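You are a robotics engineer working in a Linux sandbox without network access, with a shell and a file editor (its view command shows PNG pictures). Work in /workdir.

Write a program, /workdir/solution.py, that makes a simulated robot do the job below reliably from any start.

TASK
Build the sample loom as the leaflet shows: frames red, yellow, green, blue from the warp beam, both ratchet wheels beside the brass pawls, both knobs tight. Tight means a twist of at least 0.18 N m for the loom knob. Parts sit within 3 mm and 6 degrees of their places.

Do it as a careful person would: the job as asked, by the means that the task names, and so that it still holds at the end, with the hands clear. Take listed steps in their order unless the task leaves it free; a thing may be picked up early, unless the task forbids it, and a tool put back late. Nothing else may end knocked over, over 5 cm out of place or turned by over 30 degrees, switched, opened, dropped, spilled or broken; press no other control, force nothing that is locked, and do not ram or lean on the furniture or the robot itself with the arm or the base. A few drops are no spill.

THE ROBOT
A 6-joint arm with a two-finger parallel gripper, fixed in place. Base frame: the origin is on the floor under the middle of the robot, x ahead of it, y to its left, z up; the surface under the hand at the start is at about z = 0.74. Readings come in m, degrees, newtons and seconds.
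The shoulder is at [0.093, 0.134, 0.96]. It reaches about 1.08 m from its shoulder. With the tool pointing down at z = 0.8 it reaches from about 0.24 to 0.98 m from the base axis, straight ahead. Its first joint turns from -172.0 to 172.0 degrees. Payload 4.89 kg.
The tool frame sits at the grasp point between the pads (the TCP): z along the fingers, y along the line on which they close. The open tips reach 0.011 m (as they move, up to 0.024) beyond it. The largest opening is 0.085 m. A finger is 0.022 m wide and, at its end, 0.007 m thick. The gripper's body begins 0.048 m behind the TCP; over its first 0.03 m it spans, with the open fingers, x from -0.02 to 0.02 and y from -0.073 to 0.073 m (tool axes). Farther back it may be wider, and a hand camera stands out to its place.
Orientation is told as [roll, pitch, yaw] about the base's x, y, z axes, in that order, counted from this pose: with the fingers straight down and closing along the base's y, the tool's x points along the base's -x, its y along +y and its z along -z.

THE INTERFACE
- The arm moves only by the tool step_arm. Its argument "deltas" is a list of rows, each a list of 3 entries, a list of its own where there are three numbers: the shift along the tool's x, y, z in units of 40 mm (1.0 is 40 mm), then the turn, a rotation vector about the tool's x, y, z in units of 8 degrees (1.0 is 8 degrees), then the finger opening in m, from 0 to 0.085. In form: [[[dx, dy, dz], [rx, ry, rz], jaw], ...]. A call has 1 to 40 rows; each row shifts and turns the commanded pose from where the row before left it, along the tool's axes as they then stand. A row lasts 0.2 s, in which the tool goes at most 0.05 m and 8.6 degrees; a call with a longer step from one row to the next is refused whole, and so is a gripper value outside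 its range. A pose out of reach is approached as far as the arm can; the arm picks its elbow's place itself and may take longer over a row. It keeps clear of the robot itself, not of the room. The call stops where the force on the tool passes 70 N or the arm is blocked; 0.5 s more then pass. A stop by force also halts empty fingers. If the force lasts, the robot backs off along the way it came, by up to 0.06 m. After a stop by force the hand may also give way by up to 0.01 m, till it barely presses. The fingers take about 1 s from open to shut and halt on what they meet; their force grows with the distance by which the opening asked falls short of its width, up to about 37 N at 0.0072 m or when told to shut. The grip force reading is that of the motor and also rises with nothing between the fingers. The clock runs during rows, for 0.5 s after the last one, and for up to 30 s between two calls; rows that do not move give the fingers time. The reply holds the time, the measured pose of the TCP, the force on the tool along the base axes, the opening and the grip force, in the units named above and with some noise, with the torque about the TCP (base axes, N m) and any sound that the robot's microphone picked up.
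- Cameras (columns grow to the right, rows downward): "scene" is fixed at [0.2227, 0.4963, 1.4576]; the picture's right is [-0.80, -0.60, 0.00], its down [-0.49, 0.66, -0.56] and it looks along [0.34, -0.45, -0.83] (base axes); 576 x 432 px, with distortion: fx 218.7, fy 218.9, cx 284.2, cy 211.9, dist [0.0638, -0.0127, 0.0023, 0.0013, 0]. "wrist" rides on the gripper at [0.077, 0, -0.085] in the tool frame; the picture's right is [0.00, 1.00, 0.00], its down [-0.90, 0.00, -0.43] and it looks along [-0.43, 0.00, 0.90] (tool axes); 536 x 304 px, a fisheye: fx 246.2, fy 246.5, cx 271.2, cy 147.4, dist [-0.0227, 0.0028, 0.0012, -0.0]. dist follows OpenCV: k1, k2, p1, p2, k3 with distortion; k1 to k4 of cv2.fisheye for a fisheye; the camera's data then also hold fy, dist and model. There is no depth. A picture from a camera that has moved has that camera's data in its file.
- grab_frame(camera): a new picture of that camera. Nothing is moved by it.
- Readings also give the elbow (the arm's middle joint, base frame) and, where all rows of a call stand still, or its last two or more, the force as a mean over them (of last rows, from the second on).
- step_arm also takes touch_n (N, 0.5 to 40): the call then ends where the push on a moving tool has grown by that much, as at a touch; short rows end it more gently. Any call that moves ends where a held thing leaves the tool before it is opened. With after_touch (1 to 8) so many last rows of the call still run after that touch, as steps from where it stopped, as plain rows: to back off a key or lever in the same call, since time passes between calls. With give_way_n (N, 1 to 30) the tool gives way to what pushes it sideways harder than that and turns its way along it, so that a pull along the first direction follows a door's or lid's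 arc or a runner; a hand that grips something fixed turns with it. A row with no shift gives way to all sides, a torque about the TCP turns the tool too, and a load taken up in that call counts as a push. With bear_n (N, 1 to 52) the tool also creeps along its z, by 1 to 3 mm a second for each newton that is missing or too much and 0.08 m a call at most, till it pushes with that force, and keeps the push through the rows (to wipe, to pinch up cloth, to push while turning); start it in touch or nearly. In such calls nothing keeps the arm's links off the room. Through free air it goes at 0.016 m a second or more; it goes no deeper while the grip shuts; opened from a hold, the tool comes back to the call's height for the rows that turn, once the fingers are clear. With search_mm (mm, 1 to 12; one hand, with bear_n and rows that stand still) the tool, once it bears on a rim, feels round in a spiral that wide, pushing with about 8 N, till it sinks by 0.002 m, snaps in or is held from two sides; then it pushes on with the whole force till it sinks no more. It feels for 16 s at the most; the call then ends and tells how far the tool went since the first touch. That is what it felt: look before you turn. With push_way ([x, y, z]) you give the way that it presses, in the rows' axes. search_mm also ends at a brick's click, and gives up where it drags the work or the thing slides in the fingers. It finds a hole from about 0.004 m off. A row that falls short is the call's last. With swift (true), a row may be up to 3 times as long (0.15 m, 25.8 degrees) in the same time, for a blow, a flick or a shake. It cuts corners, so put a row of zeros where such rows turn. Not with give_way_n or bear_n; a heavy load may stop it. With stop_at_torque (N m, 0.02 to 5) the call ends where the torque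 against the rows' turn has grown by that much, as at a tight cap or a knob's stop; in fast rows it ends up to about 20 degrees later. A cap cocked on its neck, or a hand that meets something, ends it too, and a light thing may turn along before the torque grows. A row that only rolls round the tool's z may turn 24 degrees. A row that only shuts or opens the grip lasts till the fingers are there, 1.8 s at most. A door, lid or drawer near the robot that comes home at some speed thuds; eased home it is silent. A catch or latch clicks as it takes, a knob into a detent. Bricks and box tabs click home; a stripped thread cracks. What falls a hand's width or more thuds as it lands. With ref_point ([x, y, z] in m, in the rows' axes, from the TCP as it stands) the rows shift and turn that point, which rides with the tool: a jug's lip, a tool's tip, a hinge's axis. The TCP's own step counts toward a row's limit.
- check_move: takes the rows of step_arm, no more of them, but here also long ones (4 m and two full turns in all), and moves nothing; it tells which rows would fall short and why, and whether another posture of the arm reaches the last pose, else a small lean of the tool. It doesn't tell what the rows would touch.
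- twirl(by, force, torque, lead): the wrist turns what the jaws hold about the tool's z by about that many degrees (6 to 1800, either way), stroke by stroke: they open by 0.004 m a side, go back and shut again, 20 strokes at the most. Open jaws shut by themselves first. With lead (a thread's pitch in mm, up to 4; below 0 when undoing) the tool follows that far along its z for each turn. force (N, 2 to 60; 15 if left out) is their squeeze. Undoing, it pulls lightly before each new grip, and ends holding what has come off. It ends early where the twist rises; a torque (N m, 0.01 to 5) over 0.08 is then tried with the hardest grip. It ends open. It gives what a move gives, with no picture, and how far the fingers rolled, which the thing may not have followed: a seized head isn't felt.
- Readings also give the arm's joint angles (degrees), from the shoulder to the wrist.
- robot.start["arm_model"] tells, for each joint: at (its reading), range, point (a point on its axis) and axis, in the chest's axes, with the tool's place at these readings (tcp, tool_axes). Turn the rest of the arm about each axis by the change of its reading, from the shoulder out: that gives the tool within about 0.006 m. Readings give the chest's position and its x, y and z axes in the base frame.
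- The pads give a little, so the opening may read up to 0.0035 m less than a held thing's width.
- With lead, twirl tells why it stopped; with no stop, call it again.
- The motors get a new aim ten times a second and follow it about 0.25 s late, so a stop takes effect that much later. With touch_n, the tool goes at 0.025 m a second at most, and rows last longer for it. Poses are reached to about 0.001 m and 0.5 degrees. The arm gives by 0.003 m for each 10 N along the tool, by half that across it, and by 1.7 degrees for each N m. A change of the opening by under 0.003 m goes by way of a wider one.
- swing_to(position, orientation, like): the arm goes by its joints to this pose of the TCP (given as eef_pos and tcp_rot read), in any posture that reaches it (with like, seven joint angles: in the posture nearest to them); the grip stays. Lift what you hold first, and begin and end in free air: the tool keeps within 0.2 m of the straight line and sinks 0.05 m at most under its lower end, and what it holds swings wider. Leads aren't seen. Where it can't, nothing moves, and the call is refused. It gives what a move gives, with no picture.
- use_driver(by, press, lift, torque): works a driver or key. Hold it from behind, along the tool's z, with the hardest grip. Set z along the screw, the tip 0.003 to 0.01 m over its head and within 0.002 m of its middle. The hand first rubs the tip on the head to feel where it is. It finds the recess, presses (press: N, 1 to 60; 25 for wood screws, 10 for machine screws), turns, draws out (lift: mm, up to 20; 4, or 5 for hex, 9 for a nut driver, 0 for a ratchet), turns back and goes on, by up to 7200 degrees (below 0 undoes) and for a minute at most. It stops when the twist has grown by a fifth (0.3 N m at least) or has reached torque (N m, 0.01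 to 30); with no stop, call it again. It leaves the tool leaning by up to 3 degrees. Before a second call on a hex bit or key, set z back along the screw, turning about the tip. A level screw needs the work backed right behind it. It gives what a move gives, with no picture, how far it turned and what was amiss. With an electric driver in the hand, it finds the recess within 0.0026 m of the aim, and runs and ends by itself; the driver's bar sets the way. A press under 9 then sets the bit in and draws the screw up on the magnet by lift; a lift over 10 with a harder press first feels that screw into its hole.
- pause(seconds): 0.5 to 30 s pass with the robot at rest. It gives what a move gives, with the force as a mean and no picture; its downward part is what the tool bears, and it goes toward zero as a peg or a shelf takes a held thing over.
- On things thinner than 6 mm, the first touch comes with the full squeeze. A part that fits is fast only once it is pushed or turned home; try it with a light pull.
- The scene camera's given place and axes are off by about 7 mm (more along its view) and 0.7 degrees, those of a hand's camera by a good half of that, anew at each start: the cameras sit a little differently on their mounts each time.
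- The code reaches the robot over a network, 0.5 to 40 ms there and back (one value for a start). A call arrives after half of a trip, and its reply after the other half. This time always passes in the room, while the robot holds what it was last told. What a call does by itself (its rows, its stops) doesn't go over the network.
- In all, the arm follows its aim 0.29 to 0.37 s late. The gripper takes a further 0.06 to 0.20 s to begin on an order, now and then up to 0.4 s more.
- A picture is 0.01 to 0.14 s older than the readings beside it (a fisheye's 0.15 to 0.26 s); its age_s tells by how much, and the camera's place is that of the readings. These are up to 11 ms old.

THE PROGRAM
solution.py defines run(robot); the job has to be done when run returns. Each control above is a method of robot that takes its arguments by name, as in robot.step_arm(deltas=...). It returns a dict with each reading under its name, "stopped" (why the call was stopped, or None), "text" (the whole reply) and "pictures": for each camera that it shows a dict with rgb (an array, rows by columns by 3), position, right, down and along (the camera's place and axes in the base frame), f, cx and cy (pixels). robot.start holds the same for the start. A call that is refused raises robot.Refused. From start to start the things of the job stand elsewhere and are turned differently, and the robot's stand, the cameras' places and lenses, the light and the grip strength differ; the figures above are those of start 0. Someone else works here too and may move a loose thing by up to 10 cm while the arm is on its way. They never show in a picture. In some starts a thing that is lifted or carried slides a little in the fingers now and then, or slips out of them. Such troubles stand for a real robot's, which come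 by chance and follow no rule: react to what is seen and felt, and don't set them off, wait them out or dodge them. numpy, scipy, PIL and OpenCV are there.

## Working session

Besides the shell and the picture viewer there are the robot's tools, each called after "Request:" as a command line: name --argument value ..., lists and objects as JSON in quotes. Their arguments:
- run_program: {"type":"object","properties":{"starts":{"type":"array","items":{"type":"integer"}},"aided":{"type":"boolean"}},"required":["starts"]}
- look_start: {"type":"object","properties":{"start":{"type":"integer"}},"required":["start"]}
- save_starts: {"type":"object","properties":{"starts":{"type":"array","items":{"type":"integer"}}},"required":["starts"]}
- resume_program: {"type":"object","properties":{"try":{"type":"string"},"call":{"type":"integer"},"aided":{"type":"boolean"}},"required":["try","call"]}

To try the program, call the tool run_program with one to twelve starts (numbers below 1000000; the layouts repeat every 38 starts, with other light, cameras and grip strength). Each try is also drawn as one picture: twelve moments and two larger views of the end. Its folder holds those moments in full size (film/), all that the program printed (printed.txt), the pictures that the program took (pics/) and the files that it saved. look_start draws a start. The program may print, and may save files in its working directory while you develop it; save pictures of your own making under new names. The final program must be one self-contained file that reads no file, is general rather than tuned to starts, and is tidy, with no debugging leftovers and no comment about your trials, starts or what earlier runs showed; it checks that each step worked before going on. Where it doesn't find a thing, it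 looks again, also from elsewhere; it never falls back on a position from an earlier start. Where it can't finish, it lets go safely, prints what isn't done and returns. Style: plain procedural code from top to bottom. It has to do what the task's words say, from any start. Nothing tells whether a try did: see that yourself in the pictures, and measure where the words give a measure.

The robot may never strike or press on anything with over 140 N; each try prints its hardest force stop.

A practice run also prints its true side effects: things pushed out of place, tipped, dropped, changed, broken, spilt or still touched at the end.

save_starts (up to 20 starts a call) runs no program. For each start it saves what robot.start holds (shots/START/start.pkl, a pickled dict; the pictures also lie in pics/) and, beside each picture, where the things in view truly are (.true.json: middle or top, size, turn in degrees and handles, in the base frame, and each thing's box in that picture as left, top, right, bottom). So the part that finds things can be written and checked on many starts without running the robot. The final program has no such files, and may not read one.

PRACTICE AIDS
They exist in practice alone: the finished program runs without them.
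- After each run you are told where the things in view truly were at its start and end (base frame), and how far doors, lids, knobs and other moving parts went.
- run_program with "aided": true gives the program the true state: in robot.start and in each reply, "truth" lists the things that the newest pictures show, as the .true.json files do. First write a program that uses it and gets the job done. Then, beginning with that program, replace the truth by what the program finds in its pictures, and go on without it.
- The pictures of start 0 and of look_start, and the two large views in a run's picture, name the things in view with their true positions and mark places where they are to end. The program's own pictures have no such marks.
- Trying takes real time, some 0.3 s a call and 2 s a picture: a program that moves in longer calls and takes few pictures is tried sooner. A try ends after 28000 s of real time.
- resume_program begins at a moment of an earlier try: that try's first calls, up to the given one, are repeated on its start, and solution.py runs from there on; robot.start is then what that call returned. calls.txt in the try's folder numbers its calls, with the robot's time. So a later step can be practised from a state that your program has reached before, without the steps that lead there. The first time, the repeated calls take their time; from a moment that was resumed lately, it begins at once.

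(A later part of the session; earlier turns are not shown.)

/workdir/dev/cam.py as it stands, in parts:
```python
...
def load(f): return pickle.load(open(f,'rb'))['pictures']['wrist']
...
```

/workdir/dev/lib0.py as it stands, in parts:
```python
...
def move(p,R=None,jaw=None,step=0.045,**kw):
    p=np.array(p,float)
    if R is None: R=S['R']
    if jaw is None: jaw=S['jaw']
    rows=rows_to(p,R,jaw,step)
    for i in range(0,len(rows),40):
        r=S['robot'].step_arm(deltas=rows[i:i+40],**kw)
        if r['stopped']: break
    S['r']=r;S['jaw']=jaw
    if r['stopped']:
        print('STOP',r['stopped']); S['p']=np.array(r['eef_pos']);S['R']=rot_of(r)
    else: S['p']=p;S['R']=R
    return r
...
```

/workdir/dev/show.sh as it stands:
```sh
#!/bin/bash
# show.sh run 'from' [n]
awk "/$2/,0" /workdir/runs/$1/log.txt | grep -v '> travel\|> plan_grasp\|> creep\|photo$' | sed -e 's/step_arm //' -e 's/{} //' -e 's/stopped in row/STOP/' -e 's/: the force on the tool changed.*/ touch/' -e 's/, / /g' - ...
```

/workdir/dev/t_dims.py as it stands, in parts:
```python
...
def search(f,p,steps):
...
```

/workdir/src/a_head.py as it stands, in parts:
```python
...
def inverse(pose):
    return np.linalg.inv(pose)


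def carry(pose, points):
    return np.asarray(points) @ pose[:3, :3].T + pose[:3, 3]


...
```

Request:
run_program --starts '[25,39,42,46,50,53,58,61]' --aided true

```text
start 25: the program ran to its end; ended at 974 s after 205 calls; force stops 0; side effects: loom red on the floor; picture: runs/028_start25/film.png
truly, at the start (base frame, m): loom frame middle [0.595, -0.388, 0.808], turned 140.0 degrees; red heddle frame middle [0.807, -0.216, 0.793], turned -128.0 degrees; yellow heddle frame middle [0.888, -0.113, 0.793], turned -128.0 degrees; green heddle frame middle [0.78, -0.251, 0.793], turned -128.0 degrees; blue heddle frame middle [0.861, -0.147, 0.793], turned -128.0 degrees; reed middle [0.834, -0.182, 0.785], turned -128.0 degrees; warp beam middle [0.428, -0.544, 0.773], turned -134.0 degrees; take-up roller middle [0.379, -0.594, 0.773], turned -134.0 degrees; cross beam middle [0.739, -0.108, 0.758], turned -38.0 degrees; cross beam middle [0.692, -0.071, 0.758], turned -38.0 degrees; reed rail middle [0.29, -0.583, 0.757], turned 49.0 degrees; castle board middle [0.325, -0.733, 0.755], turned -120.0 degrees; loom knob middle [0.285, -0.479, 0.758], turned -134.0 degrees; loom knob middle [0.189, -0.568, 0.758], turned -147.0 degrees; loom leaflet middle [0.795, -0.589, 0.873], turned -132.0 degrees
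truly, at the end (base frame, m): loom frame middle [0.595, -0.388, 0.808], turned 140.0 degrees; yellow heddle frame middle [0.37, -0.387, 0.78], turned -120.0 degrees; green heddle frame middle [0.718, -0.255, 0.792], turned -124.0 degrees; blue heddle frame middle [0.825, -0.173, 0.793], turned -129.0 degrees; reed middle [0.797, -0.208, 0.785], turned -129.0 degrees; warp beam middle [0.428, -0.544, 0.773], turned -134.0 degrees; take-up roller middle [0.379, -0.594, 0.773], turned -134.0 degrees; cross beam middle [0.732, -0.155, 0.758], turned -34.0 degrees; cross beam middle [0.65, -0.092, 0.758], turned -39.0 degrees; reed rail middle [0.29, -0.583, 0.757], turned 49.0 degrees; castle board middle [0.325, -0.733, 0.755], turned -120.0 degrees; loom knob middle [0.285, -0.479, 0.758], turned -134.0 degrees; loom knob middle [0.189, -0.568, 0.758], turned -147.0 degrees
F

start 39: the program ran to its end; ended at 561 s after 142 calls; force stops 0; side effects: none; picture: runs/028_start39/film.png
truly, at the start (base frame, m): loom frame middle [0.591, -0.416, 0.808], turned -32.0 degrees; red heddle frame middle [0.813, -0.294, 0.793], turned -135.0 degrees; yellow heddle frame middle [0.906, -0.2, 0.793], turned -135.0 degrees; green heddle frame middle [0.782, -0.325, 0.793], turned -135.0 degrees; blue heddle frame middle [0.875, -0.231, 0.793], turned -135.0 degrees; reed middle [0.844, -0.263, 0.785], turned -135.0 degrees; warp beam middle [0.429, -0.615, 0.773], turned -135.0 degrees; take-up roller middle [0.379, -0.665, 0.773], turned -135.0 degrees; cross beam middle [0.759, -0.178, 0.758], turned -45.0 degrees; cross beam middle [0.716, -0.136, 0.758], turned -45.0 degrees; reed rail middle [0.285, -0.463, 0.748], turned 129.0 degrees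; castle board middle [0.209, -0.829, 0.746], turned 16.0 degrees; loom knob middle [0.301, -0.525, 0.758], turned -99.0 degrees; loom knob middle [0.156, -0.652, 0.758], turned -20.0 degrees; beam board middle [0.329, -0.654, 0.76], turned -135.0 degrees
truly, at the end (base frame, m): loom frame middle [0.591, -0.416, 0.808], turned -32.0 degrees; red heddle frame middle [0.813, -0.294, 0.793], turned -135.0 degrees; yellow heddle frame middle [0.906, -0.2, 0.793], turned -135.0 degrees; green heddle frame middle [0.551, -0.255, 0.78], turned -126.0 degrees; blue heddle frame middle [0.875, -0.231, 0.793], turned -135.0 degrees; reed middle [0.844, -0.263, 0.785], turned -135.0 degrees; warp beam middle [0.429, -0.615, 0.773], turned -135.0 degrees; take-up roller middle [0.379, -0.665, 0.773], turned -135.0 degrees; cross beam middle [0.472, -0.342, 0.831], turned -32.0 degrees; cross beam middle [0.749, -0.169, 0.758], turned -45.0 degrees; reed rail middle [0.285, -0.463, 0.748], turned 129.0 degrees; castle board middle [0.209, -0.829, 0.746], turned 16.0 degrees; loom knob middle [0.301, -0.525, 0.758], turned -99.0 degrees; loom knob middle [0.156, -0.652, 0.758], turned -20.0 degrees
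+

start 42: the program ran to its end; ended at 1617 s after 365 calls; force stops 0; side effects: none; picture: runs/028_start42/film.png
truly, at the start (base frame, m): loom frame middle [0.566, -0.363, 0.808], turned -57.0 degrees; red heddle frame middle [0.81, -0.222, 0.793], turned -135.0 degrees; yellow heddle frame middle [0.904, -0.129, 0.793], turned -135.0 degrees; green heddle frame middle [0.779, -0.253, 0.793], turned -135.0 degrees; blue heddle frame middle [0.872, -0.16, 0.793], turned -135.0 degrees; reed middle [0.841, -0.191, 0.785], turned -135.0 degrees; warp beam middle [0.452, -0.555, 0.773], turned -139.0 degrees; take-up roller middle [0.238, -0.728, 0.767], turned -60.0 degrees; cross beam middle [0.757, -0.106, 0.758], turned -45.0 degrees; cross beam middle [0.699, -0.051, 0.758], turned -69.0 degrees; reed rail middle [0.357, -0.641, 0.757], turned -139.0 degrees; castle board middle [0.306, -0.685, 0.755], turned -139.0 degrees; loom knob middle [0.261, -0.432, 0.754], turned 36.0 degrees; loom knob middle [0.208, -0.608, 0.758], turned -162.0 degrees; beam board middle [0.35, -0.588, 0.76], turned -139.0 degrees
truly, at the end (base frame, m): loom frame middle [0.566, -0.363, 0.808], turned -57.0 degrees; red heddle frame middle [0.81, -0.222, 0.793], turned -135.0 degrees; yellow heddle frame middle [0.904, -0.129, 0.793], turned -135.0 degrees; green heddle frame middle [0.779, -0.253, 0.793], turned -135.0 degrees; blue heddle frame middle [0.872, -0.16, 0.793], turned -135.0 degrees; reed middle [0.841, -0.191, 0.785], turned -135.0 degrees; warp beam middle [0.454, -0.553, 0.773], turned -139.0 degrees; take-up roller middle [0.19, -0.751, 0.755], turned -61.0 degrees; cross beam middle [0.492, -0.245, 0.831], turned -57.0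 degrees; cross beam middle [0.643, -0.479, 0.831], turned -57.0 degrees; reed rail middle [0.602, -0.415, 0.846], turned -57.0 degrees; castle board middle [0.56, -0.348, 0.864], turned -57.0 degrees; loom knob middle [0.497, -0.389, 0.879], turned -121.0 degrees; loom knob middle [0.622, -0.309, 0.879], turned 21.0 degrees
+++++.U

start 46: the program ran to its end; ended at 1313 s after 365 calls; force stops 0; side effects: none; picture: runs/028_start46/film.png
truly, at the start (base frame, m): loom frame middle [0.573, -0.452, 0.808], turned -123.0 degrees; red heddle frame middle [0.793, -0.279, 0.793], turned -141.0 degrees; yellow heddle frame middle [0.896, -0.196, 0.793], turned -141.0 degrees; green heddle frame middle [0.759, -0.307, 0.793], turned -141.0 degrees; blue heddle frame middle [0.861, -0.224, 0.793], turned -141.0 degrees; reed middle [0.827, -0.252, 0.785], turned -141.0 degrees; warp beam middle [0.437, -0.629, 0.773], turned -133.0 degrees; take-up roller middle [0.389, -0.68, 0.773], turned -133.0 degrees; cross beam middle [0.752, -0.158, 0.758], turned -51.0 degrees; cross beam middle [0.733, -0.097, 0.758], turned -47.0 degrees; reed rail middle [0.403, -0.784, 0.757], turned -142.0 degrees; castle board middle [0.201, -0.763, 0.753], turned -44.0 degrees; loom knob middle [0.231, -0.523, 0.749], turned -127.0 degrees; loom knob middle [0.202, -0.599, 0.758], turned -99.0 degrees
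truly, at the end (base frame, m): loom frame middle [0.574, -0.452, 0.808], turned -123.0 degrees; red heddle frame middle [0.793, -0.279, 0.793], turned -141.0 degrees; yellow heddle frame middle [0.896, -0.196, 0.793], turned -141.0 degrees; green heddle frame middle [0.759, -0.307, 0.793], turned -141.0 degrees; blue heddle frame middle [0.861, -0.224, 0.793], turned -141.0 degrees; reed middle [0.827, -0.252, 0.785], turned -141.0 degrees; warp beam middle [0.437, -0.629, 0.773], turned -133.0 degrees; take-up roller middle [0.388, -0.68, 0.773], turned -133.0 degrees; cross beam middle [0.651, -0.336, 0.831], turned -123.0 degrees; cross beam middle [0.729, -0.093, 0.758], turned -43.0 degrees; reed rail middle [0.541, -0.505, 0.846], turned -123.0 degrees; castle board middle [0.583, -0.44, 0.864], turned 57.0 degrees; loom knob middle [0.231, -0.523, 0.749], turned -127.0 degrees; loom knob middle [0.645, -0.481, 0.879], turned 134.0 degrees
++++U

start 50: the program ran to its end; ended at 945 s after 217 calls; force stops 0; side effects: none; picture: runs/028_start50/film.png
truly, at the start (base frame, m): loom frame middle [0.515, -0.454, 0.808], turned 145.0 degrees; red heddle frame middle [0.754, -0.231, 0.793], turned -135.0 degrees; yellow heddle frame middle [0.847, -0.137, 0.793], turned -135.0 degrees; green heddle frame middle [0.723, -0.262, 0.793], turned -135.0 degrees; blue heddle frame middle [0.816, -0.168, 0.793], turned -135.0 degrees; reed middle [0.785, -0.2, 0.785], turned -135.0 degrees; warp beam middle [0.391, -0.566, 0.773], turned -135.0 degrees; take-up roller middle [0.299, -0.761, 0.775], turned 29.0 degrees; cross beam middle [0.699, -0.116, 0.758], turned -45.0 degrees; cross beam middle [0.656, -0.074, 0.758], turned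 -45.0 degrees; reed rail middle [0.302, -0.657, 0.757], turned -135.0 degrees; castle board middle [0.254, -0.705, 0.755], turned -135.0 degrees; loom knob middle [0.251, -0.527, 0.758], turned -173.0 degrees; loom knob middle [0.161, -0.51, 0.753], turned -78.0 degrees
truly, at the end (base frame, m): loom frame middle [0.515, -0.454, 0.808], turned 145.0 degrees; red heddle frame middle [0.729, -0.248, 0.793], turned -136.0 degrees; yellow heddle frame middle [0.831, -0.19, 0.798], turned -130.0 degrees; green heddle frame middle [0.679, -0.245, 0.792], turned -135.0 degrees; blue heddle frame middle [0.791, -0.186, 0.793], turned -136.0 degrees; reed middle [0.8, -0.282, 0.782], turned -158.0 degrees; warp beam middle [0.391, -0.566, 0.773], turned -135.0 degrees; take-up roller middle [0.299, -0.761, 0.775], turned 29.0 degrees; cross beam middle [0.71, -0.154, 0.758], turned -44.0 degrees; cross beam middle [0.63, -0.081, 0.758], turned -45.0 degrees; reed rail middle [0.302, -0.657, 0.757], turned -135.0 degrees; castle board middle [0.254, -0.705, 0.755], turned -135.0 degrees; loom knob middle [0.251, -0.527, 0.758], turned -173.0 degrees; loom knob middle [0.161, -0.51, 0.753], turned -78.0 degrees; beam board middle [0.291, -0.604, 0.76], turned -135.0 degrees
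F

start 53: the program ran to its end; ended at 1395 s after 301 calls; force stops 0; side effects: none; picture: runs/028_start53/film.png
truly, at the start (base frame, m): loom frame middle [0.462, -0.401, 0.808], turned 60.0 degrees; red heddle frame middle [0.701, -0.257, 0.793], turned -136.0 degrees; yellow heddle frame middle [0.795, -0.165, 0.793], turned -136.0 degrees; green heddle frame middle [0.669, -0.288, 0.793], turned -136.0 degrees; blue heddle frame middle [0.764, -0.196, 0.793], turned -136.0 degrees; reed middle [0.732, -0.227, 0.785], turned -136.0 degrees; warp beam middle [0.336, -0.589, 0.773], turned -137.0 degrees; take-up roller middle [0.476, -0.851, 0.755], turned 127.0 degrees; cross beam middle [0.649, -0.141, 0.758], turned -46.0 degrees; cross beam middle [0.586, -0.076, 0.758], turned -76.0 degrees; reed rail middle [0.245, -0.679, 0.757], turned -137.0 degrees; castle board middle [0.155, -0.81, 0.752], turned 139.0 degrees; loom knob middle [0.199, -0.469, 0.758], turned -102.0 degrees; loom knob middle [0.047, -0.679, 0.749], turned -25.0 degrees; shaft board middle [0.683, -0.176, 0.756], turned -136.0 degrees
truly, at the end (base frame, m): loom frame middle [0.462, -0.401, 0.808], turned 59.0 degrees; red heddle frame middle [0.701, -0.257, 0.793], turned -136.0 degrees; yellow heddle frame middle [0.795, -0.165, 0.793], turned -136.0 degrees; green heddle frame middle [0.669, -0.288, 0.793], turned -136.0 degrees; blue heddle frame middle [0.764, -0.196, 0.793], turned -136.0 degrees; reed middle [0.732, -0.227, 0.785], turned -136.0 degrees; warp beam middle [0.337, -0.588, 0.773], turned -136.0 degrees; take-up roller middle [0.476, -0.851, 0.755], turned 127.0 degrees; cross beam middle [0.389, -0.52, 0.831], turned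 -121.0 degrees; cross beam middle [0.531, -0.28, 0.831], turned -120.0 degrees; reed rail middle [0.492, -0.346, 0.846], turned -121.0 degrees; castle board middle [0.452, -0.413, 0.864], turned -121.0 degrees; loom knob middle [0.516, -0.451, 0.879], turned -57.0 degrees; loom knob middle [0.389, -0.375, 0.879], turned 76.0 degrees
+++..+U

start 58: the program ran to its end; ended at 1232 s after 285 calls; force stops 0; side effects: none; picture: runs/028_start58/film.png
truly, at the start (base frame, m): loom frame middle [0.598, -0.332, 0.808], turned -73.0 degrees; red heddle frame middle [0.835, -0.176, 0.793], turned -135.0 degrees; yellow heddle frame middle [0.928, -0.083, 0.793], turned -135.0 degrees; green heddle frame middle [0.804, -0.207, 0.793], turned -135.0 degrees; blue heddle frame middle [0.897, -0.114, 0.793], turned -135.0 degrees; reed middle [0.866, -0.145, 0.785], turned -135.0 degrees; warp beam middle [0.483, -0.52, 0.773], turned -134.0 degrees; take-up roller middle [0.248, -0.796, 0.755], turned -160.0 degrees; cross beam middle [0.779, -0.092, 0.758], turned 141.0 degrees; cross beam middle [0.709, -0.018, 0.758], turned 107.0 degrees; reed rail middle [0.395, -0.613, 0.757], turned -134.0 degrees; castle board middle [0.348, -0.66, 0.755], turned -134.0 degrees; loom knob middle [0.302, -0.462, 0.758], turned -45.0 degrees; loom knob middle [0.184, -0.642, 0.749], turned 169.0 degrees; beam board middle [0.384, -0.56, 0.76], turned -134.0 degrees
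truly, at the end (base frame, m): loom frame middle [0.598, -0.331, 0.808], turned -72.0 degrees; red heddle frame middle [0.426, -0.312, 0.78], turned -180.0 degrees; yellow heddle frame middle [0.928, -0.083, 0.793], turned -135.0 degrees; green heddle frame middle [0.804, -0.207, 0.793], turned -135.0 degrees; blue heddle frame middle [0.897, -0.114, 0.793], turned -135.0 degrees; reed middle [0.866, -0.145, 0.785], turned -135.0 degrees; warp beam middle [0.487, -0.516, 0.773], turned -134.0 degrees; take-up roller middle [0.25, -0.806, 0.754], turned -160.0 degrees; cross beam middle [0.557, -0.198, 0.831], turned 108.0 degrees; cross beam middle [0.643, -0.463, 0.831], turned 108.0 degrees; reed rail middle [0.619, -0.391, 0.846], turned -72.0 degrees; castle board middle [0.596, -0.316, 0.864], turned -73.0 degrees; loom knob middle [0.305, -0.46, 0.758], turned -44.0 degrees; loom knob middle [0.666, -0.294, 0.879], turned -117.0 degrees
.++++U

start 61: the program ran to its end; ended at 1383 s after 389 calls; force stops 0; side effects: none; picture: runs/028_start61/film.png
truly, at the start (base frame, m): loom frame middle [0.562, -0.462, 0.808], turned -60.0 degrees; red heddle frame middle [0.753, -0.302, 0.793], turned -131.0 degrees; yellow heddle frame middle [0.84, -0.202, 0.793], turned -131.0 degrees; green heddle frame middle [0.724, -0.335, 0.793], turned -131.0 degrees; blue heddle frame middle [0.811, -0.236, 0.793], turned -131.0 degrees; reed middle [0.782, -0.269, 0.785], turned -131.0 degrees; warp beam middle [0.393, -0.651, 0.773], turned -135.0 degrees; take-up roller middle [0.344, -0.7, 0.773], turned -135.0 degrees; cross beam middle [0.692, -0.19, 0.758], turned -41.0 degrees; cross beam middle [0.647, -0.15, 0.758], turned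 -41.0 degrees; reed rail middle [0.353, -0.805, 0.757], turned 34.0 degrees; castle board middle [0.154, -0.838, 0.746], turned -173.0 degrees; loom knob middle [0.205, -0.515, 0.749], turned 137.0 degrees; loom knob middle [0.177, -0.694, 0.758], turned -111.0 degrees; shaft board middle [0.73, -0.223, 0.756], turned -131.0 degrees
truly, at the end (base frame, m): loom frame middle [0.562, -0.461, 0.808], turned -60.0 degrees; red heddle frame middle [0.753, -0.302, 0.793], turned -131.0 degrees; yellow heddle frame middle [0.84, -0.202, 0.793], turned -131.0 degrees; green heddle frame middle [0.724, -0.335, 0.793], turned -131.0 degrees; blue heddle frame middle [0.811, -0.236, 0.793], turned -131.0 degrees; reed middle [0.782, -0.269, 0.785], turned -131.0 degrees; warp beam middle [0.396, -0.649, 0.773], turned -135.0 degrees; take-up roller middle [0.346, -0.699, 0.773], turned -135.0 degrees; cross beam middle [0.495, -0.339, 0.831], turned -60.0 degrees; cross beam middle [0.634, -0.581, 0.831], turned -60.0 degrees; reed rail middle [0.595, -0.514, 0.846], turned 120.0 degrees; castle board middle [0.555, -0.447, 0.864], turned 120.0 degrees; loom knob middle [0.205, -0.515, 0.749], turned 137.0 degrees; loom knob middle [0.621, -0.41, 0.879], turned -130.0 degrees
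+++++U
```

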